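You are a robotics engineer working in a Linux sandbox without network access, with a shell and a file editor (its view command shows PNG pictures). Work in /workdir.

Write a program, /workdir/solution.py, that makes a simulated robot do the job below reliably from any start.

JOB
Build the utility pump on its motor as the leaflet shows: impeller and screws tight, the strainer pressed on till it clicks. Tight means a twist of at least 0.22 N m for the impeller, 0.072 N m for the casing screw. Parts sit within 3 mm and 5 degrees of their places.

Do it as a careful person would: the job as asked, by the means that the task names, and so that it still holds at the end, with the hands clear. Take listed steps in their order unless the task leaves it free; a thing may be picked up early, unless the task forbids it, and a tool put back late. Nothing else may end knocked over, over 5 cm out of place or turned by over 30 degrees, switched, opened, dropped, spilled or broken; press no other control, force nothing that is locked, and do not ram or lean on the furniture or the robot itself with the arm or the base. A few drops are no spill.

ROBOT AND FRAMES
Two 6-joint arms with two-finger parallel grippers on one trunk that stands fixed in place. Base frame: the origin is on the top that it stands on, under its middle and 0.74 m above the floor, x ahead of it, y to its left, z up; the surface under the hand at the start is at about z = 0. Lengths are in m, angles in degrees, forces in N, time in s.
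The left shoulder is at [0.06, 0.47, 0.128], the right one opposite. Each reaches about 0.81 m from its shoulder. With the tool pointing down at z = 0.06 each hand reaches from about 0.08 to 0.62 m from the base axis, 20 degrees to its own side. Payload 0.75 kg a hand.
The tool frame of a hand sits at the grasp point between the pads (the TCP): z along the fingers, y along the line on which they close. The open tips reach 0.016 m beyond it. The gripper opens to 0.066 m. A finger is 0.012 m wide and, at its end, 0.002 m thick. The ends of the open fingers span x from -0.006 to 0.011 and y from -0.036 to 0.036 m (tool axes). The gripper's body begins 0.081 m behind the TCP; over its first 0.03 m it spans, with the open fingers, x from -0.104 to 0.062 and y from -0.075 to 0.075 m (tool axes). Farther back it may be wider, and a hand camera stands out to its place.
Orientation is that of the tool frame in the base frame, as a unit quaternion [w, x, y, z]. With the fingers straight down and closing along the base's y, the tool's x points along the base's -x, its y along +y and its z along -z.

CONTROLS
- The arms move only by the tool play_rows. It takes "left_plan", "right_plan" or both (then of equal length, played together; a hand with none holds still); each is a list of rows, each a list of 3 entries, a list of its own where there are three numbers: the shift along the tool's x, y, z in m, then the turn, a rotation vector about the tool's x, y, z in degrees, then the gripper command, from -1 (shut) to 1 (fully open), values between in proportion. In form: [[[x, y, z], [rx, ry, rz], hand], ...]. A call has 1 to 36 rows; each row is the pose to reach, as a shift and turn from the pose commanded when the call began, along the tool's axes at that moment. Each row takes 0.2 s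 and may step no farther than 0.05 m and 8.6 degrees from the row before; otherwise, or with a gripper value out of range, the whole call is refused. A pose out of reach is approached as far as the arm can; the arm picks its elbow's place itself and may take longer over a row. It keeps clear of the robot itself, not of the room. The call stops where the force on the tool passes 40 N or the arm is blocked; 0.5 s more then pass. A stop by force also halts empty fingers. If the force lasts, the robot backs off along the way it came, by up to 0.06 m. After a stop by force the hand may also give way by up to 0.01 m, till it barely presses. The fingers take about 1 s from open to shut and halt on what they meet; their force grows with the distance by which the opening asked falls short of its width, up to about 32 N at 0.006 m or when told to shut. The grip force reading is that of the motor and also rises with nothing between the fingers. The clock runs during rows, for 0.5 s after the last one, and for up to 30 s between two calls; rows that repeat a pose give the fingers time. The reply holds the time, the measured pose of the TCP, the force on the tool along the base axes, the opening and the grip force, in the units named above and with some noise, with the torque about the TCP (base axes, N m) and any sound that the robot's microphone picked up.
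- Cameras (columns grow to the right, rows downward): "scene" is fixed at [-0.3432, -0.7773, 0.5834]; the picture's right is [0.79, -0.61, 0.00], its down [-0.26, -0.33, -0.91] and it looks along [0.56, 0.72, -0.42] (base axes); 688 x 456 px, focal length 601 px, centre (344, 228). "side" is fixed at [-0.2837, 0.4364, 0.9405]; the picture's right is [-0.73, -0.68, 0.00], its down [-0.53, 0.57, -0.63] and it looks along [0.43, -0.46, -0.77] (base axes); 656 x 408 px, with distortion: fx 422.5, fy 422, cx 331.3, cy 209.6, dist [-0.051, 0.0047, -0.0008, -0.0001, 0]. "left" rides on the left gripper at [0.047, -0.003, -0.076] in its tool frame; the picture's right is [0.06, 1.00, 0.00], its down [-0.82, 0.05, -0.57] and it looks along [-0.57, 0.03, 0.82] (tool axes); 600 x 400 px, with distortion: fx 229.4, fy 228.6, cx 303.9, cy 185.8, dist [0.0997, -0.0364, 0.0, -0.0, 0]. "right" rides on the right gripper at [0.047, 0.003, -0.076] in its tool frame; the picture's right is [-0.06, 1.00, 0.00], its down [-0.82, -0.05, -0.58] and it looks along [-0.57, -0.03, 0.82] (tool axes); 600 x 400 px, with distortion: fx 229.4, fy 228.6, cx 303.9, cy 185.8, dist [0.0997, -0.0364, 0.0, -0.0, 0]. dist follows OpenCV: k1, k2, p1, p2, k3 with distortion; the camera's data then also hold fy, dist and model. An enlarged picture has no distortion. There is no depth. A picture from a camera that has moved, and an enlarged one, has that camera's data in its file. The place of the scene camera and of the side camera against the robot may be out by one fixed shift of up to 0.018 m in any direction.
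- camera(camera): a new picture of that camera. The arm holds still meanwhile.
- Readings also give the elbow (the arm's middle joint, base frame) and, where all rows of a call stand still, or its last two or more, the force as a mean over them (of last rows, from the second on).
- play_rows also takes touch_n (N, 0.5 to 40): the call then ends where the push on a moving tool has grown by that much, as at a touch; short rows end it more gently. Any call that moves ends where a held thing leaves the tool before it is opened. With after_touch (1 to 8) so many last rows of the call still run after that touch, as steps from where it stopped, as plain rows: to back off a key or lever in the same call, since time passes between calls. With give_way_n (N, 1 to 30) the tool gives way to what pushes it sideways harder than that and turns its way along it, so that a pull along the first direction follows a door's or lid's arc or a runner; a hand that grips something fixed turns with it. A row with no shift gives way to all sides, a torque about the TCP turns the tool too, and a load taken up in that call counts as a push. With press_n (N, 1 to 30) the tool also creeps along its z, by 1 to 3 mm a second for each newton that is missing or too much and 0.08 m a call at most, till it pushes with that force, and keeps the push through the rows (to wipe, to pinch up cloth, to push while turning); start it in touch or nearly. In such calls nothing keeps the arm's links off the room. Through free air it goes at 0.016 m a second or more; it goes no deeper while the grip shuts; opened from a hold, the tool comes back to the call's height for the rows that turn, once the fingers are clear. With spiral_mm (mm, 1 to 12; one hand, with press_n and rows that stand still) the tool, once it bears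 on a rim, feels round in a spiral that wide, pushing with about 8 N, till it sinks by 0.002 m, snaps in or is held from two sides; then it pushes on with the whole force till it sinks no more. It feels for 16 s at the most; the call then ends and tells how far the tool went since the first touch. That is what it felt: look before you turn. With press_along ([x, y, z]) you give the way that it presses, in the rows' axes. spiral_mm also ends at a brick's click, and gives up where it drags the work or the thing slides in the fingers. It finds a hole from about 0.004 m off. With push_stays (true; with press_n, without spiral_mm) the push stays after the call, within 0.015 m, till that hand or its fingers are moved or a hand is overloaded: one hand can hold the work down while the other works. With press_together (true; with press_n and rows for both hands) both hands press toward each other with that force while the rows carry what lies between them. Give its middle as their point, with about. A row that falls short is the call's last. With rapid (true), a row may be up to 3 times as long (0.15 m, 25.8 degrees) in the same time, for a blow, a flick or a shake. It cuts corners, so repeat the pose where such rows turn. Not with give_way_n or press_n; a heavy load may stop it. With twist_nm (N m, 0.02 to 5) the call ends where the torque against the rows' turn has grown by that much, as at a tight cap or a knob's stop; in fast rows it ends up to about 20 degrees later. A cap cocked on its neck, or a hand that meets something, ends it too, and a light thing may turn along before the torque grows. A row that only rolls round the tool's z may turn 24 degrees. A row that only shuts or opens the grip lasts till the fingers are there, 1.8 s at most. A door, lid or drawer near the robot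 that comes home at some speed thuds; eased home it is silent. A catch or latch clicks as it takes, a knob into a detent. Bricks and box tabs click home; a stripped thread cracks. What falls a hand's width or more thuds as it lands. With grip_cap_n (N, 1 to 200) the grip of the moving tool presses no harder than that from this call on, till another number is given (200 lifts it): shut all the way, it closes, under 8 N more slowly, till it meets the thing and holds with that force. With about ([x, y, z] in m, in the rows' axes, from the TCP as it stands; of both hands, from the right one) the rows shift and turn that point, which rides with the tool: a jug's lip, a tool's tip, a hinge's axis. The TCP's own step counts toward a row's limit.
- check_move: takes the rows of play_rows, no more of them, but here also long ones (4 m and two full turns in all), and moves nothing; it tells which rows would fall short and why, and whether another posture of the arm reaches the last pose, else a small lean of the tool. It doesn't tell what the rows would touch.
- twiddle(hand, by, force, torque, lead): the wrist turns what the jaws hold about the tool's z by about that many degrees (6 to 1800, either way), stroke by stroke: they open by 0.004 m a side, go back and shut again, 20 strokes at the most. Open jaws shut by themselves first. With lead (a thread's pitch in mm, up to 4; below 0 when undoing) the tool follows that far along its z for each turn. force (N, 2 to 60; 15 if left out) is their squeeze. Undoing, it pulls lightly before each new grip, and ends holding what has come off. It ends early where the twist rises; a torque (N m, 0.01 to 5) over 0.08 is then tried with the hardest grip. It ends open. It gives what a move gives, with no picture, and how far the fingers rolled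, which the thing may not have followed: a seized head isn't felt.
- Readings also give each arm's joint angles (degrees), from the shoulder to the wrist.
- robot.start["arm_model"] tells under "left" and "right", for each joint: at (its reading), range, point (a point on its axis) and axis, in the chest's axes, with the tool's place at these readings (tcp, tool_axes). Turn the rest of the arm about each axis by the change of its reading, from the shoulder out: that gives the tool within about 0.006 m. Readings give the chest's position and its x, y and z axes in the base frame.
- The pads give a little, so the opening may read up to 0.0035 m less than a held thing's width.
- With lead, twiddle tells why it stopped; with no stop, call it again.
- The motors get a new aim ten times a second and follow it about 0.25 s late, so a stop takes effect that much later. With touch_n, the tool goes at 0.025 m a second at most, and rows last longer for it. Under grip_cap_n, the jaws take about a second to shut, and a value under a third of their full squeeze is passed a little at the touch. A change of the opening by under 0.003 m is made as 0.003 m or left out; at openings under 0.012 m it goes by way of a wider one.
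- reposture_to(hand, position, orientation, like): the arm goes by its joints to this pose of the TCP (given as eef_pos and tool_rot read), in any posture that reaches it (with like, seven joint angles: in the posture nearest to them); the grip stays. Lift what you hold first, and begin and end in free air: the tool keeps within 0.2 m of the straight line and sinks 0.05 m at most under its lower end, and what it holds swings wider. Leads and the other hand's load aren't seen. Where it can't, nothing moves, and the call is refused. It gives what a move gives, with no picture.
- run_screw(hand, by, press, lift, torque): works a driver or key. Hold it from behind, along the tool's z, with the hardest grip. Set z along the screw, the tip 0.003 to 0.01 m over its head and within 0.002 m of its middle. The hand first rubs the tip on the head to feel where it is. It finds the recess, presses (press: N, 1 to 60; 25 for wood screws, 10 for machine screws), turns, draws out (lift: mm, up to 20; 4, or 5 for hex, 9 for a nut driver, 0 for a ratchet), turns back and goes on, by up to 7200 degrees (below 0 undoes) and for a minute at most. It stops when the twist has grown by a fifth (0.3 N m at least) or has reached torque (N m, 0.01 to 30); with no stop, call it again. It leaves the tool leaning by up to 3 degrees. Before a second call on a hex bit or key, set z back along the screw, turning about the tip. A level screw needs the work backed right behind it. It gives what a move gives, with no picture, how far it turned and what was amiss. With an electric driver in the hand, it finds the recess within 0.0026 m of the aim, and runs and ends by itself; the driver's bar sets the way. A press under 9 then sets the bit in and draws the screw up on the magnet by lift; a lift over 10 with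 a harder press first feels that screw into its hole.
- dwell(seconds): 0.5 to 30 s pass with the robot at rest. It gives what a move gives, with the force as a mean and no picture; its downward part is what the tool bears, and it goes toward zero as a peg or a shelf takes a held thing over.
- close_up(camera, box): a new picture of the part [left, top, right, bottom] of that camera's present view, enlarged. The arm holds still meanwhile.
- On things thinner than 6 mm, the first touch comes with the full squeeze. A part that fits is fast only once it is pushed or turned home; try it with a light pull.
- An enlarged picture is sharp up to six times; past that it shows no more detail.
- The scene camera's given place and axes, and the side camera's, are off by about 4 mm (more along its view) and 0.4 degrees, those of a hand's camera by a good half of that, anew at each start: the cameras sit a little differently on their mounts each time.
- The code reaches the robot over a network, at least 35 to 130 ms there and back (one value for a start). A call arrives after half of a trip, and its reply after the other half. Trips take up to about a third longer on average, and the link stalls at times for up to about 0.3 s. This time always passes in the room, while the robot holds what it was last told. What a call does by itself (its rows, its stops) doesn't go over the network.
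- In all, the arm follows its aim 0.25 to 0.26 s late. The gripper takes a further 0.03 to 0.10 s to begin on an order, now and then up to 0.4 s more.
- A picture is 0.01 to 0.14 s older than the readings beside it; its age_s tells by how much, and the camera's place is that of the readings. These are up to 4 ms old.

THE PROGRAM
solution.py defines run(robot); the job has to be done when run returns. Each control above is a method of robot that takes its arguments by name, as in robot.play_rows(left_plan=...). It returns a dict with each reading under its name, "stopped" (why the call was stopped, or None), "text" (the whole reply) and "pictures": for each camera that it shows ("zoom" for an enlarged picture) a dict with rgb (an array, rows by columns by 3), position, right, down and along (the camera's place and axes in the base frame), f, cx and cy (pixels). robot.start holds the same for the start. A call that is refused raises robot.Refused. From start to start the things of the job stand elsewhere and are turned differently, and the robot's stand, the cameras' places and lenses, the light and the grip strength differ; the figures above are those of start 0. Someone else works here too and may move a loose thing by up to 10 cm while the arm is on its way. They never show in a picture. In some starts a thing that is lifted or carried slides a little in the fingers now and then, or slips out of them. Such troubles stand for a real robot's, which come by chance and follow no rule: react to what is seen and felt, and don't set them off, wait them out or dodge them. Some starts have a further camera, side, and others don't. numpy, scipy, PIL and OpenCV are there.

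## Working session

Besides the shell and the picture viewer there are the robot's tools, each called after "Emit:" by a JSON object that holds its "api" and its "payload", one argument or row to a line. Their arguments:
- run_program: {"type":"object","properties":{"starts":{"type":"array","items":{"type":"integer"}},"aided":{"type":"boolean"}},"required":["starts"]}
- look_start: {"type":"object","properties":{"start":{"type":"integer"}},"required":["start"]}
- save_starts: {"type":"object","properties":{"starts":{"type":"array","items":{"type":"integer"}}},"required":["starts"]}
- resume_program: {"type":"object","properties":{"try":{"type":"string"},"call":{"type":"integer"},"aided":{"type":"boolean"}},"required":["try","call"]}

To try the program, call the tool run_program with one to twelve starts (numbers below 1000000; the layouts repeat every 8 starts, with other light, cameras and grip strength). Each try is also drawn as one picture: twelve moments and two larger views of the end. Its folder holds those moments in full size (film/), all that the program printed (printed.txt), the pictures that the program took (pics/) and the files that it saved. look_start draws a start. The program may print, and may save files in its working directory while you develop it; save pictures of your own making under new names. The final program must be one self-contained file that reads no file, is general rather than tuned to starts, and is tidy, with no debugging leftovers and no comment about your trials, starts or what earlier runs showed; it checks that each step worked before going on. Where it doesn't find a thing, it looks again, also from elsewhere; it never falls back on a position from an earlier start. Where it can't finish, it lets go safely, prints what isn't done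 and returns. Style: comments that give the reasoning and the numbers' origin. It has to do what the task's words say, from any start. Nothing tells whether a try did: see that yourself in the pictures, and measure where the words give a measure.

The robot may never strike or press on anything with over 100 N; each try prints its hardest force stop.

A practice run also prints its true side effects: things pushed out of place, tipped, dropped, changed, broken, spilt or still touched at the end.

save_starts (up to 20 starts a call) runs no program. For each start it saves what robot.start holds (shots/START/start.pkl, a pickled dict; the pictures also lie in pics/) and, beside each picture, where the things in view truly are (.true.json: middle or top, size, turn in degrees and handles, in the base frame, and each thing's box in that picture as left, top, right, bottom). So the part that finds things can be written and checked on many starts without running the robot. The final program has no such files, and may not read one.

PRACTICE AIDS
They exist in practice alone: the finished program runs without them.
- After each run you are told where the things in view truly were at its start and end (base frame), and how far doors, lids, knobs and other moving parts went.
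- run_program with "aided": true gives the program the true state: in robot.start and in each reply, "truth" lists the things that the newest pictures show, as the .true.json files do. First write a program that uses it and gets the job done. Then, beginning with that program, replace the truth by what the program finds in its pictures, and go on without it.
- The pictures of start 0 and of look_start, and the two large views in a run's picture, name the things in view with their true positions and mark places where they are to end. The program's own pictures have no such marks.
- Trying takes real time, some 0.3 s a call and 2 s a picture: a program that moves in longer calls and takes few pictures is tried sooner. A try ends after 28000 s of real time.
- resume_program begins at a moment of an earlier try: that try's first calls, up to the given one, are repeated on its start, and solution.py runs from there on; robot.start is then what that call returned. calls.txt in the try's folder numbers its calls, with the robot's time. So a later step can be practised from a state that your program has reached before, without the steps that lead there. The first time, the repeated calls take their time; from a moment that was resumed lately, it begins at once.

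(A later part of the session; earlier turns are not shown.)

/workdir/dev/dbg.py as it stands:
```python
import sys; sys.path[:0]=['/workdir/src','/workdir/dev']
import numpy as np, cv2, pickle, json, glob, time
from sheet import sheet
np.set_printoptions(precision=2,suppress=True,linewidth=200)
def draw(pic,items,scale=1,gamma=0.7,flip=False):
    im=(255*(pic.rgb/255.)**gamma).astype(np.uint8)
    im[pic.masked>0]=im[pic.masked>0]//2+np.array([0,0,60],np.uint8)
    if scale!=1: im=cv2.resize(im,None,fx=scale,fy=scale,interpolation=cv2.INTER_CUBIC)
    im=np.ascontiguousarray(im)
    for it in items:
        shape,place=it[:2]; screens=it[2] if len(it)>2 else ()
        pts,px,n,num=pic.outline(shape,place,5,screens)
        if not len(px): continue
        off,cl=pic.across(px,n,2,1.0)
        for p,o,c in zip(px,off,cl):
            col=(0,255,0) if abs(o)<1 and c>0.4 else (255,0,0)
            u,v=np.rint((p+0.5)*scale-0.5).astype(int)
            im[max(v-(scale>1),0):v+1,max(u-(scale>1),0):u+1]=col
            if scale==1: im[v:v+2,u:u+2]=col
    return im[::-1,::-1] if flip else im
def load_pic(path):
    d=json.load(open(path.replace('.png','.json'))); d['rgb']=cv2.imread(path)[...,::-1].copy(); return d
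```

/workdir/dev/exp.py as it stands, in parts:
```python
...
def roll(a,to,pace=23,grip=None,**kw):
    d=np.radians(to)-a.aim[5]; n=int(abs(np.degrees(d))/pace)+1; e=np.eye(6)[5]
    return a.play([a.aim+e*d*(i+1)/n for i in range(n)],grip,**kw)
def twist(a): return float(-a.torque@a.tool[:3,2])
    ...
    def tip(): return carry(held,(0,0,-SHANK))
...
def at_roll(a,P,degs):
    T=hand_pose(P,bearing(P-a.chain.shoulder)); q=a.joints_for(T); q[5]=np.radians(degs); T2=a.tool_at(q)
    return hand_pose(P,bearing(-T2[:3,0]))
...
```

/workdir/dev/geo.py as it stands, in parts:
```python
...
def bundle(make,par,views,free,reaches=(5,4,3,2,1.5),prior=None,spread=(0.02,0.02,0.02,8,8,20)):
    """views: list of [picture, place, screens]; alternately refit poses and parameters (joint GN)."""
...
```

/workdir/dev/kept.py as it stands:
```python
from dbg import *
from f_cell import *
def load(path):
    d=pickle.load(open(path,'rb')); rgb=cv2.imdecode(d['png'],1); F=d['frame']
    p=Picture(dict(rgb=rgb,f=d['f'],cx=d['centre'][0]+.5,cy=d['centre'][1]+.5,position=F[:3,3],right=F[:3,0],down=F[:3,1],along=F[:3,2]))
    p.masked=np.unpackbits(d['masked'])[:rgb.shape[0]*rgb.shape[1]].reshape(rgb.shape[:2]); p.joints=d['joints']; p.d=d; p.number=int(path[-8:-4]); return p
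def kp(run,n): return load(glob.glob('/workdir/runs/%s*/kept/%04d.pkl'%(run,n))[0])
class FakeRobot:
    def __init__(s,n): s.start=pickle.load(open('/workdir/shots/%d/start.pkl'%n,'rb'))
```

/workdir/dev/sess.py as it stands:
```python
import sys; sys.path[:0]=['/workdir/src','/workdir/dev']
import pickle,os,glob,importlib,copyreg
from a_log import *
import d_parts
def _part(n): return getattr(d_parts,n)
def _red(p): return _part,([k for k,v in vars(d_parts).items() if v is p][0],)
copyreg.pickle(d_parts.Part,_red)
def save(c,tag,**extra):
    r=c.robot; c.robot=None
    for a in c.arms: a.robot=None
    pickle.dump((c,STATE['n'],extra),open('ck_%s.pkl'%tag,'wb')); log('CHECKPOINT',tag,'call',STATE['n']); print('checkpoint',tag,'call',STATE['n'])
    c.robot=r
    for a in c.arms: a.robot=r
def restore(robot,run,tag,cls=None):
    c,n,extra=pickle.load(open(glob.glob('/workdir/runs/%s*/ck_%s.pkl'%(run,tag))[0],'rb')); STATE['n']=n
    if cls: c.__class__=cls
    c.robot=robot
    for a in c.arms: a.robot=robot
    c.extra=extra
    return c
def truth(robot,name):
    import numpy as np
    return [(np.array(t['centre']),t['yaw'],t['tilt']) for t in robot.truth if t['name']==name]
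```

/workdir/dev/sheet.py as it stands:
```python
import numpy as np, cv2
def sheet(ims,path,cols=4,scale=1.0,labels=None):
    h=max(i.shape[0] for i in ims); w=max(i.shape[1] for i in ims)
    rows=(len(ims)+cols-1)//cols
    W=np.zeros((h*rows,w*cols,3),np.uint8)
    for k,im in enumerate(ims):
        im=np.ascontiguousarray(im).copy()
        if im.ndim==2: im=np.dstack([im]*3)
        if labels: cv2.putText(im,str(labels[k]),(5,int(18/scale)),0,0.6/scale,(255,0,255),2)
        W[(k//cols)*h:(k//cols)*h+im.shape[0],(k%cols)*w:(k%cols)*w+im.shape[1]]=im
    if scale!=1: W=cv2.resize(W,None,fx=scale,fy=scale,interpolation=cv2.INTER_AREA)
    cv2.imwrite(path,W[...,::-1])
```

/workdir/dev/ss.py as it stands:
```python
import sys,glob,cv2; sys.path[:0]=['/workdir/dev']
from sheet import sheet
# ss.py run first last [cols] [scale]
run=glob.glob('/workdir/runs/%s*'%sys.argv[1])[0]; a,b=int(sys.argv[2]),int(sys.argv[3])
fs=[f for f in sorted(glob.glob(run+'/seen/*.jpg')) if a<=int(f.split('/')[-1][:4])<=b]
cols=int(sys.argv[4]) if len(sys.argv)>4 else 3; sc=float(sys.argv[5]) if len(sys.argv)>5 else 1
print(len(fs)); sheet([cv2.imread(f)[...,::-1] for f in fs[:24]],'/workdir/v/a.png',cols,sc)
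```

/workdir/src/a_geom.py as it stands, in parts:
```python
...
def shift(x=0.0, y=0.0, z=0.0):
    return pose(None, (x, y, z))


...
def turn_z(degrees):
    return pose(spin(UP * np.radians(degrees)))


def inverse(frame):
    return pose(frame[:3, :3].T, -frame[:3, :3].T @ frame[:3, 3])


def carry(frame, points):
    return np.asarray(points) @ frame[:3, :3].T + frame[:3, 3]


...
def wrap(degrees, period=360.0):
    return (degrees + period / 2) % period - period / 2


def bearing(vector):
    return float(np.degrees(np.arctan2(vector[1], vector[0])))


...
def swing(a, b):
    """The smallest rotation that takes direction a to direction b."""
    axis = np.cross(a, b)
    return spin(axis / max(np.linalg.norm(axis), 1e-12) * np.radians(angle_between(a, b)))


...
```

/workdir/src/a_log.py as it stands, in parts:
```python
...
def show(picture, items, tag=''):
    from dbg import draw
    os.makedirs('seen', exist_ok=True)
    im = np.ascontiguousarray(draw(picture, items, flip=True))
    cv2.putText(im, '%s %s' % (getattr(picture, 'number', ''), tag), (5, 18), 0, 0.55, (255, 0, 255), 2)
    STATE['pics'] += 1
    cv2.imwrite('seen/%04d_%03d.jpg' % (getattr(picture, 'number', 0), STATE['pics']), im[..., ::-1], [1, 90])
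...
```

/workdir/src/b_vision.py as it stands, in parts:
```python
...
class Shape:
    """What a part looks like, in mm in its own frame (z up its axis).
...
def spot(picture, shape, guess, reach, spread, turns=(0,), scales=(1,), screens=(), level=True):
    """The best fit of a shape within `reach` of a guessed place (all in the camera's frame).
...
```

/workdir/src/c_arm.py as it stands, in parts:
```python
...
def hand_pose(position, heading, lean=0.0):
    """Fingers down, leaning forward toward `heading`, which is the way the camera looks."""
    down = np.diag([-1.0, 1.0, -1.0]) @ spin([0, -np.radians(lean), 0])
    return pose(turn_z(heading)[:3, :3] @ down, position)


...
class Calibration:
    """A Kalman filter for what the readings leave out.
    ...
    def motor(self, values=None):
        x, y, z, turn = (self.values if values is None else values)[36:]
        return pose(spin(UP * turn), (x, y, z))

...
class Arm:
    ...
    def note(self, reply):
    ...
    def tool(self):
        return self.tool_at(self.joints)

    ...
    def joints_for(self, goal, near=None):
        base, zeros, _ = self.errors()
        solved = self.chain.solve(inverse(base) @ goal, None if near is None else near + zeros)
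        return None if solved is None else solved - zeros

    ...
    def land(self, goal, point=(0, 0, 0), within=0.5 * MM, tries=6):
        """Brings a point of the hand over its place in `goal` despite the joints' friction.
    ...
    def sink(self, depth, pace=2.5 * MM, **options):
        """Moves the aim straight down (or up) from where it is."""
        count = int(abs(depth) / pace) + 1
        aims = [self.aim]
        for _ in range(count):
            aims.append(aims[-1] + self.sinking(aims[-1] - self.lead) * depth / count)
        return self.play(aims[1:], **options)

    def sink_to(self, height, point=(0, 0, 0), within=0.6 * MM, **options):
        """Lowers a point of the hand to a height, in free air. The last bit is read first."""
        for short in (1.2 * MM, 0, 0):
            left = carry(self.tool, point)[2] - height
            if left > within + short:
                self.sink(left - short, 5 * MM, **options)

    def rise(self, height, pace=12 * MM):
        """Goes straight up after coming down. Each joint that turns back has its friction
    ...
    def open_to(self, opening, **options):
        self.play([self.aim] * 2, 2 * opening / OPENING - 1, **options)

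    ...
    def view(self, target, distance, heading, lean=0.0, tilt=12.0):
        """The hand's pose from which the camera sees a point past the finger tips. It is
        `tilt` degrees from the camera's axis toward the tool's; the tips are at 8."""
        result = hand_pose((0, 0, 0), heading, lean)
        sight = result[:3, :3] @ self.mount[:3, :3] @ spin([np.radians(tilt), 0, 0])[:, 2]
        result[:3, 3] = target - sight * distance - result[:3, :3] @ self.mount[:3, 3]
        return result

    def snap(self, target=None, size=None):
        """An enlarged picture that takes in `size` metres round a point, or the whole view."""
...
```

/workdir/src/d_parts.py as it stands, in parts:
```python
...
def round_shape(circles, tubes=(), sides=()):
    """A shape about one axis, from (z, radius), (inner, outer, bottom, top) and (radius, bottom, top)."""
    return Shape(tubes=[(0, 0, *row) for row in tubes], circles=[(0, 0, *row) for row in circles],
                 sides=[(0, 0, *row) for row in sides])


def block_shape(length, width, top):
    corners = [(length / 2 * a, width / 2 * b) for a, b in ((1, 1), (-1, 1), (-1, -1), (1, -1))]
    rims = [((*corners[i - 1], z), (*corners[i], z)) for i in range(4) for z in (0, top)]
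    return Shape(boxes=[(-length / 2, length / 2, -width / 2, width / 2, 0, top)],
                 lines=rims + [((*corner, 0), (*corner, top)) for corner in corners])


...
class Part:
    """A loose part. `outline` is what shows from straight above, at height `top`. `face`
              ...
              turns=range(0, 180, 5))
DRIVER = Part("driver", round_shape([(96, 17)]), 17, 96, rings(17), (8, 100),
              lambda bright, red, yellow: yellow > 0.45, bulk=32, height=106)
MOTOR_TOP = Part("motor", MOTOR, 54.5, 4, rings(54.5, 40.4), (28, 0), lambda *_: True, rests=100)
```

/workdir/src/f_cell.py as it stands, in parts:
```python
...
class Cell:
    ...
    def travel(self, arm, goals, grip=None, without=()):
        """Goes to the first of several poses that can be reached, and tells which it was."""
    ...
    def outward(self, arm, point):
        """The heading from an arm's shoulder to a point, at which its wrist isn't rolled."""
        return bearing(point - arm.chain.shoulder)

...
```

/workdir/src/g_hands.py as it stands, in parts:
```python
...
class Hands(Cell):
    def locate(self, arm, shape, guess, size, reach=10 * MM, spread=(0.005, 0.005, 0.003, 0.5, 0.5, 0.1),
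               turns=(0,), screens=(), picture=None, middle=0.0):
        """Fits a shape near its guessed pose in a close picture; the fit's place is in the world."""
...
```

View /workdir/runs/031_start15/film.png

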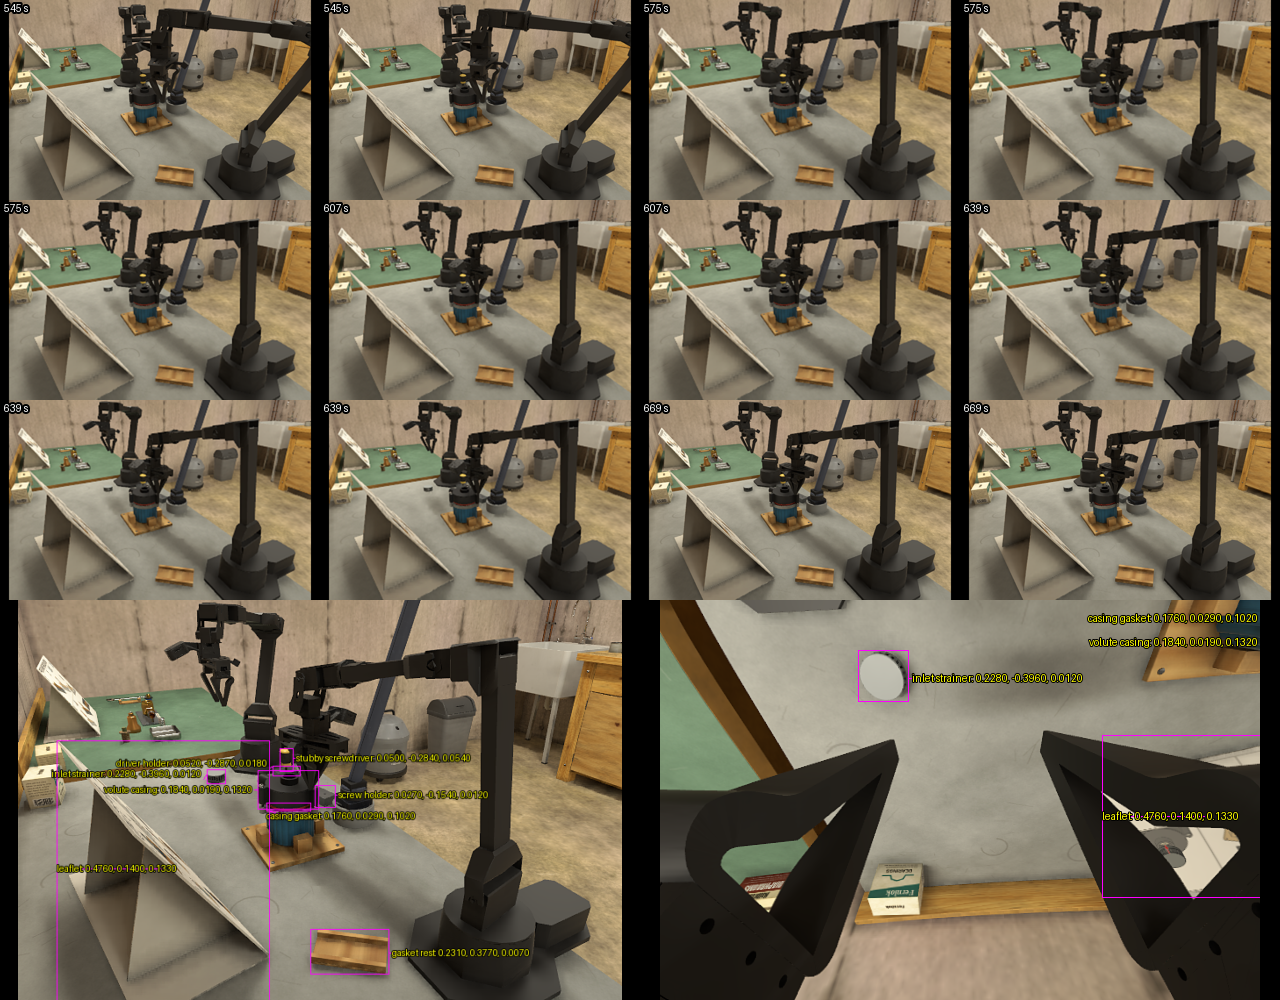

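```bash
cd /workdir && cat > solution.py <<'E'
import sys; sys.path[:0]=['/workdir/src','/workdir/dev']
from exp import *
def run(robot):
    robot=Spy(robot); c=restore(robot,'031','nearly'); L,R=c.arms; a=L; E=c.extra['E']; S=c.extra['S']; STATE['n']=499
    for x in c.arms: x.note(robot.start)
    P=np.array([0.003,0,TIPS])
    def T():
        a.snap(); return [(t['name'][:8],t['centre'],t['yaw'],t['tilt'],t['foot_top_z']) for t in robot.truth if 'volute' in t['name'] or ('casing screw' in t['name'] and t['centre'][1]>0.06)]
    def st(tag): log(tag,'S',carry(inverse(a.tool),S)[:2]*1000,'z %.2f'%((carry(a.tool,P)-E)[2]*1000),'lag %.2f twist %.3f'%(np.degrees(a.aim[5]-a.joints[5]),twist(a)),'open %.1f'%(a.opening*1000),T())
    st('start')
    a.open_to(0,grip_cap_n=200); st('shut')
    for r in range(80,-41,-8):
        roll(a,r); st('roll %d'%r)
        if carry(inverse(a.tool),S)[0]<-0.001: break
    a.open_to(0.014); st('open'); a.rise(0.03); st('up')
    c.travel(a,[a.view(c.motor[:3,3]+UP*0.02,0.2,c.outward(a,c.motor[:3,3])+40,l,17) for l in (40,30)],grip=1)
    seen=c.locate(a,CASING.shape,c.motor@shift(z=0.004),0.13,0.004,(0.002,0.002,0.004,3,3,2),middle=0.015)
    X=inverse(c.motor)@seen.place; log('on motor',X[:3,3]*1000,np.degrees(X[:2,2]),'%.2f'%bearing(X[:3,0]))
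E
```

```text
(no output)
```

Emit:
{"api": "resume_program", "payload": {
  "try": "031_start15",
  "call": 499,
  "aided": true
}}

```text
start 15: the program ran to its end; ended at 676 s after 38 calls; force stops 0; side effects: none; picture: runs/032_start15/film.png
truly, at the start (base frame, m): seal seat middle [0.036, 0.229, 0.005], turned -107.0 degrees; shaft seal middle [-0.038, 0.166, 0.006], turned -94.0 degrees; casing gasket middle [0.231, 0.377, 0.016], turned -128.0 degrees; volute casing middle [0.281, -0.207, 0.025], turned -89.0 degrees; impeller middle [0.257, 0.225, 0.006], turned -76.0 degrees; casing screw middle [0.017, -0.115, 0.029], turned -76.0 degrees; casing screw middle [0.037, -0.193, 0.029], turned -76.0 degrees; inlet strainer middle [0.228, -0.396, 0.012], turned -61.0 degrees; leaflet middle [0.476, 0.14, 0.133], turned -79.0 degrees; gasket rest middle [0.231, 0.377, 0.007], turned -128.0 degrees; stubby screwdriver middle [0.05, -0.284, 0.054], turned 83.0 degrees; driver holder middle [0.052, -0.287, 0.018], turned -87.0 degrees
truly, at the end (base frame, m): casing gasket middle [0.176, 0.029, 0.102], turned -164.0 degrees; volute casing middle [0.184, 0.019, 0.132], turned -90.0 degrees; casing screw middle [0.142, 0.079, 0.119], turned 2.0 degrees; casing screw middle [0.236, 0.03, 0.124], turned -109.0 degrees; casing screw middle [0.142, -0.019, 0.124], turned -83.0 degrees; inlet strainer middle [0.228, -0.396, 0.012], turned -61.0 degrees; stubby screwdriver middle [0.05, -0.284, 0.054], turned 83.0 degrees; driver holder middle [0.052, -0.287, 0.018], turned -87.0 degrees; screw holder middle [0.027, -0.154, 0.012], turned -76.0 degrees; gasket rest middle [0.231, 0.377, 0.007], turned -128.0 degrees; leaflet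 middle [0.476, 0.14, 0.133], turned -79.0 degrees
```

```bash
cd /workdir; grep -v "calibration" runs/032_start15/log.txt | cut -c1-230; python3 - <<'E'
import sys; sys.path[:0]=['dev','src']
from kept import *
import glob
f=sorted(glob.glob('runs/032*/kept/*.pkl'))[-1]; p=load(f); cv2.imwrite('v/a.png',cv2.resize((255*(p.rgb/255.)**0.7).astype(np.uint8)[::-1,::-1,::-1],None,fx=1.6,fy=1.6))
E
```

```text
[500 0s] start S [ 3.13 -0.79] z 0.83 lag 0.77 twist -0.110 open 13.7 [('volute c', [0.184, 0.019, 0.131], -90.0, 2, [0.103, 0.159]), ('casing s', [0.142, 0.079, 0.119], 47.0, 0, [0.095, 0.144])]
[502 658s] shut S [2.76 0.45] z 1.22 lag 0.15 twist -0.070 open 7.4 [('volute c', [0.184, 0.019, 0.131], -90.0, 2, [0.103, 0.159]), ('casing s', [0.142, 0.079, 0.119], 47.0, 0, [0.095, 0.144])]
[504 659s] roll 80 S [2.89 0.36] z 1.19 lag -0.49 twist 0.200 open 7.4 [('volute c', [0.184, 0.019, 0.131], -90.0, 2, [0.103, 0.159]), ('casing s', [0.142, 0.079, 0.119], 38.0, 0, [0.095, 0.144])]
[506 660s] roll 72 S [3.11 0.17] z 1.18 lag -0.43 twist 0.150 open 7.4 [('volute c', [0.184, 0.019, 0.131], -90.0, 2, [0.103, 0.159]), ('casing s', [0.142, 0.079, 0.119], 30.0, 0, [0.095, 0.144])]
[508 660s] roll 64 S [3.11 0.07] z 1.19 lag -0.63 twist 0.230 open 7.4 [('volute c', [0.184, 0.019, 0.131], -90.0, 2, [0.103, 0.159]), ('casing s', [0.142, 0.079, 0.119], 23.0, 0, [0.095, 0.144])]
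[510 661s] roll 56 S [ 2.77 -0.05] z 1.38 lag -0.42 twist 0.220 open 7.4 [('volute c', [0.184, 0.019, 0.131], -90.0, 2, [0.103, 0.159]), ('casing s', [0.142, 0.079, 0.119], 18.0, 0, [0.095, 0.144])]
[512 662s] roll 48 S [ 2.52 -0.18] z 1.38 lag -0.79 twist 0.230 open 7.6 [('volute c', [0.184, 0.019, 0.131], -90.0, 2, [0.103, 0.159]), ('casing s', [0.142, 0.079, 0.119], 16.0, 0, [0.095, 0.144])]
[514 663s] roll 40 S [ 2.2  -0.12] z 1.37 lag -0.65 twist 0.159 open 7.6 [('volute c', [0.184, 0.019, 0.131], -90.0, 2, [0.103, 0.159]), ('casing s', [0.142, 0.079, 0.119], 15.0, 0, [0.095, 0.144])]
[516 664s] roll 32 S [ 1.51 -0.17] z 1.51 lag -0.25 twist 0.088 open 7.6 [('volute c', [0.184, 0.019, 0.131], -90.0, 2, [0.103, 0.16]), ('casing s', [0.142, 0.079, 0.119], 15.0, 0, [0.095, 0.144])]
[518 665s] roll 24 S [ 1.42 -0.3 ] z 1.50 lag -0.65 twist 0.181 open 7.4 [('volute c', [0.184, 0.019, 0.131], -90.0, 2, [0.103, 0.16]), ('casing s', [0.142, 0.079, 0.119], 15.0, 0, [0.095, 0.144])]
[520 666s] roll 16 S [ 1.06 -0.43] z 1.52 lag -0.72 twist 0.189 open 7.4 [('volute c', [0.184, 0.019, 0.131], -90.0, 2, [0.103, 0.16]), ('casing s', [0.142, 0.079, 0.119], 11.0, 0, [0.095, 0.144])]
[522 667s] roll 8 S [ 0.69 -0.46] z 1.53 lag -0.50 twist 0.189 open 7.4 [('volute c', [0.184, 0.019, 0.131], -90.0, 2, [0.103, 0.16]), ('casing s', [0.142, 0.079, 0.119], 8.0, 0, [0.095, 0.144])]
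[524 668s] roll 0 S [ 0.24 -0.47] z 1.25 lag -0.54 twist 0.179 open 7.6 [('volute c', [0.184, 0.019, 0.131], -90.0, 2, [0.103, 0.16]), ('casing s', [0.142, 0.079, 0.119], 6.0, 0, [0.095, 0.144])]
[526 668s] roll -8 S [-0.12 -0.5 ] z 1.24 lag -0.49 twist 0.179 open 7.7 [('volute c', [0.184, 0.019, 0.131], -90.0, 2, [0.103, 0.16]), ('casing s', [0.142, 0.079, 0.119], 5.0, 0, [0.095, 0.144])]
[528 669s] roll -16 S [-0.65 -0.54] z 1.47 lag -0.42 twist 0.199 open 7.7 [('volute c', [0.184, 0.019, 0.131], -90.0, 2, [0.103, 0.16]), ('casing s', [0.142, 0.079, 0.119], 3.0, 0, [0.095, 0.144])]
[530 670s] roll -24 S [-1.05 -0.6 ] z 1.47 lag -0.67 twist 0.149 open 7.4 [('volute c', [0.184, 0.019, 0.131], -90.0, 2, [0.103, 0.16]), ('casing s', [0.142, 0.079, 0.119], 1.0, 0, [0.095, 0.144])]
[532 672s] open S [-1.11 -2.  ] z 1.43 lag -0.26 twist 0.141 open 14.4 [('volute c', [0.184, 0.019, 0.132], -90.0, 2, [0.103, 0.16]), ('casing s', [0.142, 0.079, 0.119], 2.0, 0, [0.095, 0.144])]
[534 673s] up S [-5.52 -1.29] z 34.02 lag -0.42 twist 0.119 open 14.4 [('volute c', [0.184, 0.019, 0.132], -90.0, 2, [0.103, 0.16]), ('casing s', [0.142, 0.079, 0.119], 2.0, 0, [0.095, 0.144])]
[537 676s]   locate 0.55 928 [ 1.03 -2.21  2.08] [-2.13 -1.33 -0.04]
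[537 676s] on motor [ 1.03 -2.21  6.08] [-1.32  2.13] -0.01
```

View /workdir/v/a.png

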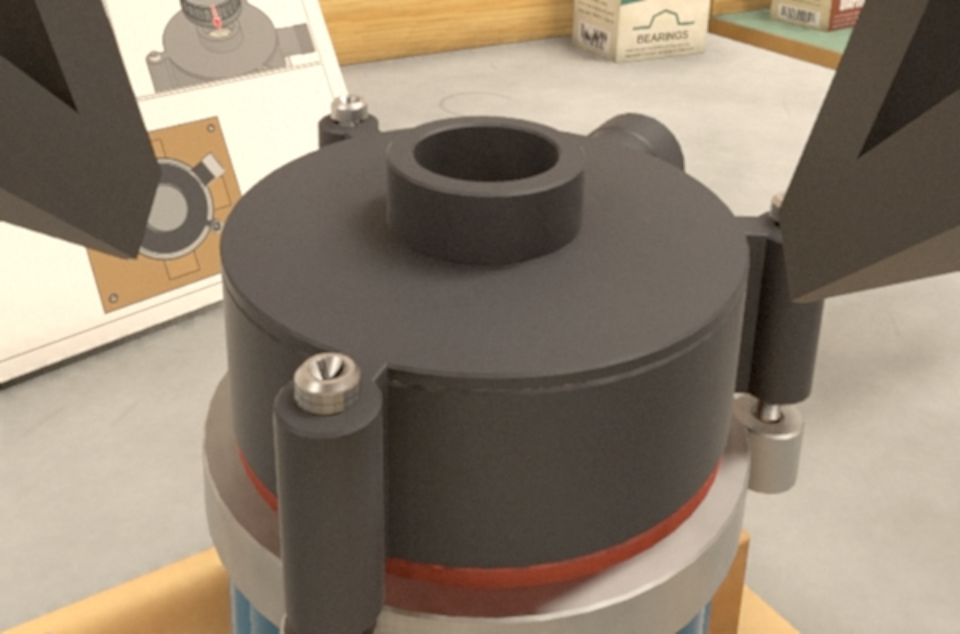

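```bash
cd /workdir
python3 - <<'E'
import sys; sys.path[:0]=['dev','src']
from kept import *
import json
for n in range(8):
    T={}
    for f in glob.glob('shots/%d/pics/*.true.json'%n)+glob.glob('shots/%d/pics/*.true.json'%(n+8)):
        d=json.load(open(f)); 
        for t in (d if isinstance(d,list) else d.get('things')): T[t['name']]=t
    print(n,[(k[:9],T[k]['centre'],T[k]['yaw'],T[k]['tilt']) for k in ('stubby screwdriver','driver holder','screw holder') if k in T])
r=FakeRobot(15); a=Arm(r,'right',Calibration()); print(a.chain.points*1000,a.chain.tool[:3,3]*1000,np.degrees(a.chain.limits).T)
for z in (0.19,0.2,0.215):
  for d in (0.53,0.545,0.56,0.58,0.6):
    out=[]
    for lean in (0,3,6,10,14):
        g=hand_pose((0.06,-0.47+d,z-0.05),90,lean)@shift(z=-0.05); q=a.joints_for(g); out.append(None if q is None else np.degrees(q[[2,4]]).round().astype(int).tolist())
    print(z,d,out)
E
cat > solution.py <<'E'
import sys; sys.path[:0]=['/workdir/src','/workdir/dev']
from exp import *
def run(robot):
    robot=Spy(robot); c=restore(robot,'029','inall'); L,R=c.arms; a=R
    for x in c.arms: x.note(robot.start)
    D=c.places[DRIVER][:3,3]+(-0.004,-0.006,0); out=c.outward(a,D)
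    for dh,lean in ((0,0),(-60,20),(-120,0),(-120,25),(60,0),(60,25),(120,0),(120,25),(90,40),(150,20),(-150,20)):
        try: c.travel(a,[a.view(D+UP*0.06,d,out+dh,lean,12) for d in (0.2,0.24)],grip=1)
        except Trouble: log('no',dh,lean); continue
        p=a.snap(D+UP*0.055,0.11); show(p,[]); log(dh,lean,[t for t in robot.truth if 'driver' in t['name']])
E
```

```text
0 [('stubby sc', [0.038, -0.299, 0.054], 97.0, 83), ('driver ho', [0.04, -0.302, 0.018], -73.0, 0)]
1 [('stubby sc', [0.02, -0.31, 0.054], 61.0, 83), ('driver ho', [0.02, -0.313, 0.018], -109.0, 0)]
2 [('stubby sc', [0.026, -0.298, 0.054], 78.0, 83), ('driver ho', [0.027, -0.302, 0.018], -93.0, 0)]
3 [('stubby sc', [0.064, -0.308, 0.054], 52.0, 83), ('driver ho', [0.064, -0.312, 0.018], -118.0, 0)]
4 [('stubby sc', [0.063, -0.309, 0.054], 87.0, 83), ('driver ho', [0.065, -0.312, 0.018], -83.0, 0)]
5 [('stubby sc', [0.245, 0.461, 0.054], -95.0, 83), ('driver ho', [0.243, 0.464, 0.018], 95.0, 0), ('screw hol', [0.251, 0.161, 0.012], 121.0, 0)]
6 [('stubby sc', [0.037, -0.312, 0.054], 81.0, 83), ('driver ho', [0.039, -0.315, 0.018], -89.0, 0)]
7 [('stubby sc', [0.05, -0.284, 0.054], 83.0, 83), ('driver ho', [0.052, -0.287, 0.018], -87.0, 0)]
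[[  60.  -469.9   79.9]
 [  60.  -469.9  127.9]
 [  18.4 -470.   430.9]
 [ 208.6 -469.5  492.8]
 [ 303.7 -469.2  523.7]
 [ 302.  -469.3  419. ]] [ 300.4 -469.5  324. ] [[-175. -104.    2. -175. -105. -175.]
 [ 175.   70.  178.  175.  126.  175.]]
0.19 0.53 [[37, 104], [45, 97], [52, 91], [60, 83], [68, 76]]
0.19 0.545 [[18, 112], [35, 101], [44, 94], [54, 86], [62, 78]]
0.19 0.56 [None, None, [34, 99], [46, 89], [56, 81]]
0.19 0.58 [None, None, None, [32, 95], [46, 85]]
0.19 0.6 [None, None, None, None, [31, 91]]
0.2 0.53 [[32, 107], [42, 99], [50, 93], [58, 85], [66, 78]]
0.2 0.545 [None, [31, 104], [41, 96], [52, 88], [60, 80]]
0.2 0.56 [None, None, [29, 102], [43, 91], [53, 83]]
0.2 0.58 [None, None, None, [27, 98], [43, 87]]
0.2 0.6 [None, None, None, None, [26, 95]]
0.215 0.53 [[23, 113], [37, 103], [45, 96], [55, 88], [62, 81]]
0.215 0.545 [None, [20, 111], [36, 101], [47, 91], [56, 83]]
0.215 0.56 [None, None, [15, 110], [38, 95], [49, 86]]
0.215 0.58 [None, None, None, None, [38, 91]]
0.215 0.6 [None, None, None, None, None]
```

Emit:
{"api": "resume_program", "payload": {
  "try": "029_start15",
  "call": 437,
  "aided": true
}}

```text
start 15: the program ran to its end; ended at 579 s after 40 calls; force stops 0; side effects: none; picture: runs/033_start15/film.png
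truly, at the start (base frame, m): seal seat middle [0.036, 0.229, 0.005], turned -107.0 degrees; shaft seal middle [-0.038, 0.166, 0.006], turned -94.0 degrees; casing gasket middle [0.231, 0.377, 0.016], turned -128.0 degrees; volute casing middle [0.281, -0.207, 0.025], turned -89.0 degrees; impeller middle [0.257, 0.225, 0.006], turned -76.0 degrees; casing screw middle [0.017, -0.115, 0.029], turned -76.0 degrees; casing screw middle [0.037, -0.193, 0.029], turned -76.0 degrees; inlet strainer middle [0.228, -0.396, 0.012], turned -61.0 degrees; leaflet middle [0.476, 0.14, 0.133], turned -79.0 degrees; gasket rest middle [0.231, 0.377, 0.007], turned -128.0 degrees; stubby screwdriver middle [0.05, -0.284, 0.054], turned 83.0 degrees; driver holder middle [0.052, -0.287, 0.018], turned -87.0 degrees
truly, at the end (base frame, m): casing gasket middle [0.176, 0.03, 0.102], turned -165.0 degrees; volute casing middle [0.184, 0.018, 0.129], turned -91.0 degrees; casing screw middle [0.142, -0.019, 0.124], turned -83.0 degrees; inlet strainer middle [0.228, -0.396, 0.012], turned -61.0 degrees; stubby screwdriver middle [0.05, -0.284, 0.054], turned 83.0 degrees; driver holder middle [0.052, -0.287, 0.018], turned -87.0 degrees; screw holder middle [0.027, -0.154, 0.012], turned -76.0 degrees; gasket rest middle [0.231, 0.377, 0.007], turned -128.0 degrees; leaflet middle [0.476, 0.14, 0.133], turned -79.0 degrees
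```

```bash
cd /workdir && grep -v "calibration" runs/033_start15/log.txt | cut -c1-100; grep driver runs/033_start15/log.txt | tail -1; python3 dev/ss.py 033 437 490 4 0.62
```

```text
[440 552s] 0 0 [{'name': 'stubby screwdriver', 'centre': [0.05, -0.284, 0.054], 'size': [0.095, 0.03
[443 555s] -60 20 [{'name': 'stubby screwdriver', 'centre': [0.05, -0.284, 0.054], 'size': [0.095, 0
[446 558s] -120 0 [{'name': 'stubby screwdriver', 'centre': [0.05, -0.284, 0.054], 'size': [0.095, 0
[449 560s] -120 25 [{'name': 'stubby screwdriver', 'centre': [0.05, -0.284, 0.054], 'size': [0.095, 
[452 566s] 60 0 [{'name': 'stubby screwdriver', 'centre': [0.05, -0.284, 0.054], 'size': [0.095, 0.0
[455 568s] 60 25 [{'name': 'stubby screwdriver', 'centre': [0.05, -0.284, 0.054], 'size': [0.095, 0.
[458 571s] 120 0 [{'name': 'stubby screwdriver', 'centre': [0.05, -0.284, 0.054], 'size': [0.095, 0.
[461 572s] 120 25 [{'name': 'stubby screwdriver', 'centre': [0.05, -0.284, 0.054], 'size': [0.095, 0
[464 574s] 90 40 [{'name': 'stubby screwdriver', 'centre': [0.05, -0.284, 0.054], 'size': [0.095, 0.
[467 577s] 150 20 [{'name': 'stubby screwdriver', 'centre': [0.05, -0.284, 0.054], 'size': [0.095, 0
[468 577s] check_move ['right hand would fall short: row 6, 7, 8, 9 (row 6: joint 6 at its end (1 is
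[469 577s] check_move ['right hand would fall short: row 8, 9, 10, 11, 12, 13 (row 8: joint 6 at its
[470 577s] check_move ['right hand would fall short: row 10, 11, 12, 13, 14, 15, 16, 17 (row 10: joi
[471 577s] check_move ['right hand would fall short: row 9, 10, 11, 12, 13, 14, 15, 16, 17, 18, 19, 
[472 577s] check_move ['right hand would fall short: row 9, 10, 11, 12, 13, 14, 15, 16, 17, 18, 19, 
[473 577s] check_move ['right hand would fall short: row 6, 7, 8, 9 (row 6: joint 6 at its end (1 is
[474 577s] check_move ['right hand would fall short: row 8, 9, 10, 11, 12 (row 8: joint 6 at its end
[475 577s] check_move ['right hand would fall short: row 10, 11, 12, 13, 14, 15, 16 (row 10: joint 6
[476 577s] check_move ['right hand would fall short: row 9, 10, 11, 12, 13, 14, 15, 16, 17, 18, 19 (
[477 577s] check_move ['right hand would fall short: row 9, 10, 11, 12, 13, 14, 15, 16, 17, 18, 19, 
[477 577s] no -150 20
[467 577s] 150 20 [{'name': 'stubby screwdriver', 'centre': [0.05, -0.284, 0.054], 'size': [0.095, 0.036, 0.033], 'yaw': 83.0, 'tilt': 83, 'foot_top_z': [0.005, 0.104], 'handles': [[0.05, -0.287, 0.08]]}, {'name': 'driver holder', 'centre': [0.052, -0.287, 0.018], 'size': [0.06, 0.06, 0.036], 'yaw': -87.0, 'tilt': 0, 'foot_top_z': [0.0, 0.036]}]
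10
```

View /workdir/v/a.png

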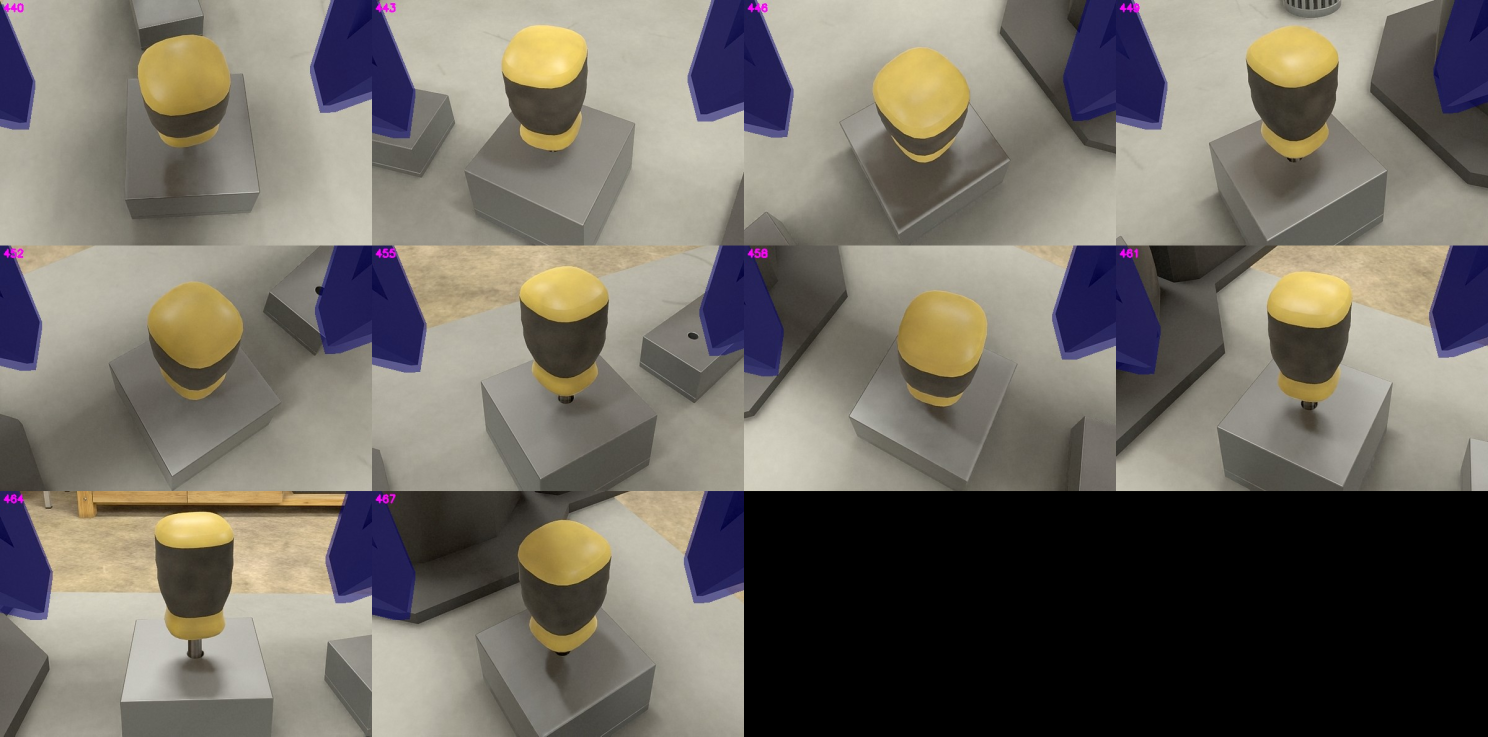

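```bash
cd /workdir && cat > dev/t20.py <<'E'
import sys; sys.path[:0]=['dev','src']
from kept import *
from geo import bundle
def loop(z,a,b,n,x=0,y=0,yaw=0,N=24):
    t=np.linspace(0,2*np.pi,N+1); r=(np.abs(np.cos(t)/a)**n+np.abs(np.sin(t)/b)**n)**(-1/n); t=t+np.radians(yaw)
    P=np.c_[x+r*np.cos(t),y+r*np.sin(t),z+0*t]; return np.stack([P[:-1],P[1:]],1)
BL=block_shape(60,60,36)
def make(p):
    return BL+Shape(lines=np.r_[loop(p['z1'],p['a1'],p['b1'],p['n1'],p['x1'],p['y1'],p['yaw']),loop(p['z2'],p['a2'],p['b2'],p['n2'],p['x2'],p['y2'],p['yaw']),loop(p['z3'],p['a3'],p['b3'],p['n3'],p['x3'],p['y3'],p['yaw'])],
       tubes=[(p['x1'],p['y1'],0,15.5,72,p['z1']),(p['x1'],p['y1'],0,13,p['z1'],101),(p['x2'],p['y2'],0,11,46,72)],circles=[(0,0,36,p['rh'])],sides=[(p['x3']*.7,p['y3']*.7,p['rs'],36,44)])
par=dict(z1=96,a1=16,b1=16,n1=3,x1=0,y1=0,yaw=0,z2=56,a2=11,b2=11,n2=3,x2=0,y2=0,z3=47,a3=12,b3=12,n3=3,x3=0,y3=0,rh=3.7,rs=3)
views=[]
for n in (440,443,446,449,452,455,458,461,464,467):
    p=kp('033',n); g=inverse(p.frame)@shift(0.047,-0.293,0)@turn_z(-92)
    f=spot(p,BL,g,0.02,(0.005,0.005,0.003,1,1,4),(-5,0,5),(0.98,1,1.02),screens=[(Shape(tubes=[(0,0,0,18,50,104)]),g)]); w=p.frame@f.place; print(n,'%.2f'%f.score,w[:3,3]*1000,bearing(w[:3,0])); views.append([p,f.place])
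par=bundle(make,par,views,['z1','x1','y1','z2','x2','y2'],reaches=(12,10,8,6,6,5,4),spread=(0.0001,0.0001,0.0001,.05,.05,.05))
par=bundle(make,par,views,list(par),reaches=(6,5,4,3,3,2,2),spread=(0.0003,0.0003,0.0003,.1,.1,.1))
sheet([draw(p,[(make(par),pl)],1,flip=True)[:,130:470] for p,pl in views],'v/a.png',5,0.9)
E
python3 dev/t20.py
```

```text
440 0.80 [  47.   -284.83   -1.07] -87.0114706291593
443 0.81 [  47.8  -285.42   -0.15] -87.30008097588971
446 0.68 [  47.83 -287.46   -1.78] -87.02797625765025
449 0.79 [  47.26 -286.27    0.01] -86.86964086048687
452 0.73 [  45.89 -285.1    -1.  ] -86.93085932433833
455 0.87 [  45.22 -285.28   -0.39] -86.76190393620229
458 0.77 [  45.39 -286.83   -2.73] -86.80905143380288
461 0.73 [  44.99 -286.29   -1.3 ] -87.06170172260144
464 0.77 [  44.77 -285.46   -1.05] -87.04141399990299
467 0.75 [  45.74 -286.6    -0.69] -86.64001672589707
z1=94.18(0.03) x1=0.51(0.03) y1=-1.40(0.03) z2=58.98(0.05) x2=0.95(0.04) y2=-1.42(0.04)
z1=93.72(0.04) a1=16.36(0.02) b1=17.22(0.03) n1=2.76(0.02) x1=0.76(0.03) y1=-2.33(0.04) yaw=10.52(0.20) z2=61.66(0.08) a2=12.50(0.05) b2=13.26(0.07) n2=2.82(0.06) x2=0.52(0.03) y2=-1.37(0.04) z3=52.42(0.06) a3=13.10(0.04) b3=13.94(0.05) n3=2.88(0.05) x3=0.44(0.03) y3=-1.12(0.03) rh=3.74(0.05) rs=3.08(0.15)
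```

View /workdir/v/a.png

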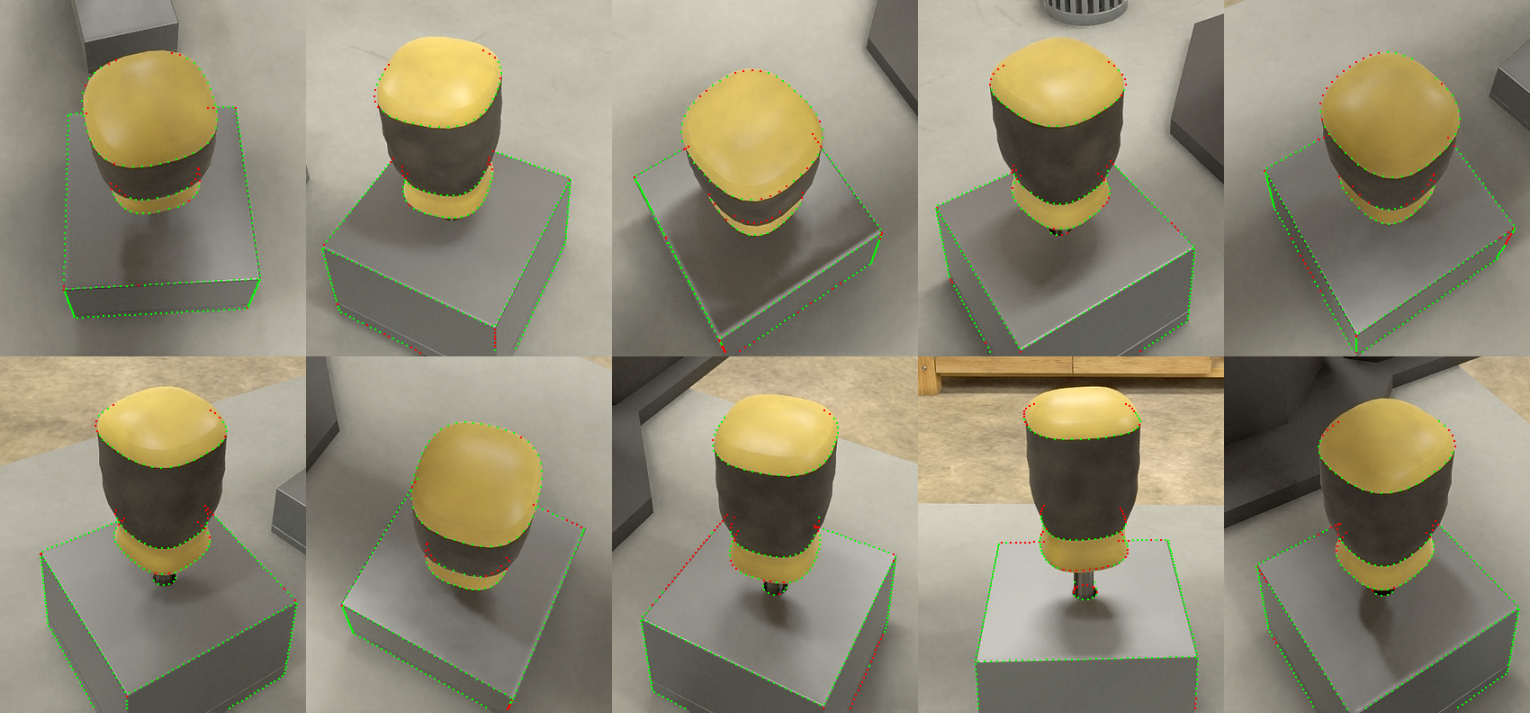

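```bash
cd /workdir && python3 - <<'E'
s=open('src/d_parts.py').read()
a=s.index('DRIVER = Part'); b=s.index('MOTOR_TOP')
s=s[:a]+'''

def rounded_square(z, half):
    """A section of the driver's handle, which is a superellipse of power 2.8."""
    turns = np.radians(np.arange(0, 361, 15))
    radii = half * (np.abs(np.cos(turns)) ** 2.8 + np.abs(np.sin(turns)) ** 2.8) ** (-1 / 2.8)
    points = np.c_[radii * np.cos(turns), radii * np.sin(turns), z + 0 * turns]
    return Shape(lines=np.stack([points[:-1], points[1:]], 1))


# The driver's origin is its tip. Its handle shows where the colours meet and at its collar.
DRIVER = Part("driver", rounded_square(88.7, 16.8) + rounded_square(56.7, 12.9) + rounded_square(47.4, 13.5)
              + round_shape([], [(0, 15.8, 67, 88.7), (0, 13, 88.7, 96), (0, 11.8, 44, 67), (0, 3, 6, 44)], [(3, 8, 42)]),
              17, 90, rounded_square(0, 17), (8, 96), lambda bright, red, yellow: yellow > 0.45,
              rests=5, turns=range(0, 90, 10), bulk=17, height=99)
STAND = Part("driver's stand", block_shape(60, 60, 36) + round_shape([(36, 3.74)]), 42, 36, block_shape(60, 60, 0.01),
             (24, 36), lambda bright, red, yellow: abs(red) < 0.2, turns=range(0, 90, 5))
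'''+s[b:]
open('src/d_parts.py','w').write(s)
E
cat > solution.py <<'E'
import sys; sys.path[:0]=['/workdir/src','/workdir/dev']
from exp import *
def run(robot):
    robot=Spy(robot); c=restore(robot,'029','inall'); L,R=c.arms; a=R
    for x in c.arms: x.note(robot.start)
    D=shift(0.046,-0.286,0.005); c.places[DRIVER]=D; c.places[STAND]=shift(0.046,-0.286,0); out=c.outward(a,D[:3,3])
    c.travel(a,[a.view(D[:3,3]+UP*0.06,0.2,out,10,12)],grip=1)
    seen=c.locate(a,DRIVER.shape,D,0.1,0.02,(0.003,0.003,0.001,1.5,1.5,6),range(0,90,10),middle=0.06); D=seen.place; log(D[:3,3]*1000,D[:3,2],bearing(D[:3,0]))
    h=out+wrap(bearing(D[:3,0])-out,90)
    def grip(D,up):
        T=hand_pose((0,0,0),h); T[:3,:3]=swing(UP,D[:3,2])@T[:3,:3]; T[:3,3]=carry(D,(0,0,0.055+up)); return T
    c.travel(a,[grip(D,0.075)],grip=0.7,without=(DRIVER,STAND))
    a.land(grip(D,0.03),within=0.001)
    seen=c.locate(a,DRIVER.shape,D,0.08,0.006,(0.002,0.002,0.001,1,1,3),middle=0.07); D=seen.place; log(D[:3,3]*1000,D[:3,2],bearing(D[:3,0]))
    a.land(grip(D,0.015),within=0.0007); g=grip(D,0); a.sink_to(g[2,3]); log('at grasp',gap(g,a.tool)[:3]*1000,a.force)
    a.open_to(0,grip_cap_n=200); log('shut',a.opening,a.reply[a.name+'_gripper_force'],gap(g,a.tool)[:3]*1000,a.force)
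    held=inverse(a.tool)@D; g=a.tool
    def see():
        p=a.snap(carry(a.tool@held,(0,0,0.05)),0.07); p.masked[:]=0
        s=c.locate(a,DRIVER.shape,a.tool@held,0,0.004,(0.002,0.002,0.002,2,2,4),picture=p); hh=inverse(a.tool)@s.place; log('held',hh[:3,3]*1000,np.degrees(hh[:2,2]),bearing(hh[:3,0])); return hh
    see()
    a.rise(0.015,0.004); log('lifted',(a.tool-g)[:3,3]@g[:3,:3]*1000,a.force)
    a.sink(-0.035,0.004); log('lifted',(a.tool-g)[:3,3]@g[:3,:3]*1000,a.force)
    held=see(); show(a.snap(carry(a.tool@held,(0,0,0.01)),0.02),[])
    c.loads[a.name]=(DRIVER,held); del c.places[DRIVER]
    save(c,'driver',held=held)
    W=np.array([0.16,-0.1,0.17]); c.travel(a,[at_roll(a,W+UP*0.055,0)])
    c.travel(L,[L.view(W,d,c.outward(L,W),l,17) for d in (0.2,0.24) for l in (40,30)],grip=1)
    for r in (0,45,90,-90,0):
        roll(a,r); tip=carry(a.tool,held[:3,3]); p=L.snap(tip+UP*0.01,0.03); show(p,[(DRIVER.shape,inverse(p.frame)@a.tool@held)],'%d'%r)
    c.travel(L,[hand_pose((0.22,0.3,0.25),0)])
    save(c,'driver2',held=held)
E
```

```text
(no output)
```

Emit:
{"api": "resume_program", "payload": {
  "try": "029_start15",
  "call": 437,
  "aided": true
}}

```text
start 15: the program ran to its end; ended at 583 s after 33 calls; force stops 0; side effects: up driver is still touched; picture: runs/034_start15/film.png
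truly, at the start (base frame, m): seal seat middle [0.036, 0.229, 0.005], turned -107.0 degrees; shaft seal middle [-0.038, 0.166, 0.006], turned -94.0 degrees; casing gasket middle [0.231, 0.377, 0.016], turned -128.0 degrees; volute casing middle [0.281, -0.207, 0.025], turned -89.0 degrees; impeller middle [0.257, 0.225, 0.006], turned -76.0 degrees; casing screw middle [0.017, -0.115, 0.029], turned -76.0 degrees; casing screw middle [0.037, -0.193, 0.029], turned -76.0 degrees; inlet strainer middle [0.228, -0.396, 0.012], turned -61.0 degrees; leaflet middle [0.476, 0.14, 0.133], turned -79.0 degrees; gasket rest middle [0.231, 0.377, 0.007], turned -128.0 degrees; stubby screwdriver middle [0.05, -0.284, 0.054], turned 83.0 degrees; driver holder middle [0.052, -0.287, 0.018], turned -87.0 degrees
truly, at the end (base frame, m): casing gasket middle [0.176, 0.03, 0.102], turned -165.0 degrees; volute casing middle [0.184, 0.018, 0.129], turned -91.0 degrees; casing screw middle [0.142, -0.019, 0.124], turned -83.0 degrees; inlet strainer middle [0.228, -0.396, 0.012], turned -61.0 degrees; stubby screwdriver middle [0.162, -0.096, 0.214], turned 74.0 degrees; screw holder middle [0.027, -0.154, 0.012], turned -76.0 degrees; gasket rest middle [0.231, 0.377, 0.007], turned -128.0 degrees; driver holder middle [0.051, -0.289, 0.018], turned -87.0 degrees; leaflet middle [0.476, 0.14, 0.133], turned -79.0 degrees
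checkpoint driver call 454
checkpoint driver2 call 470
```

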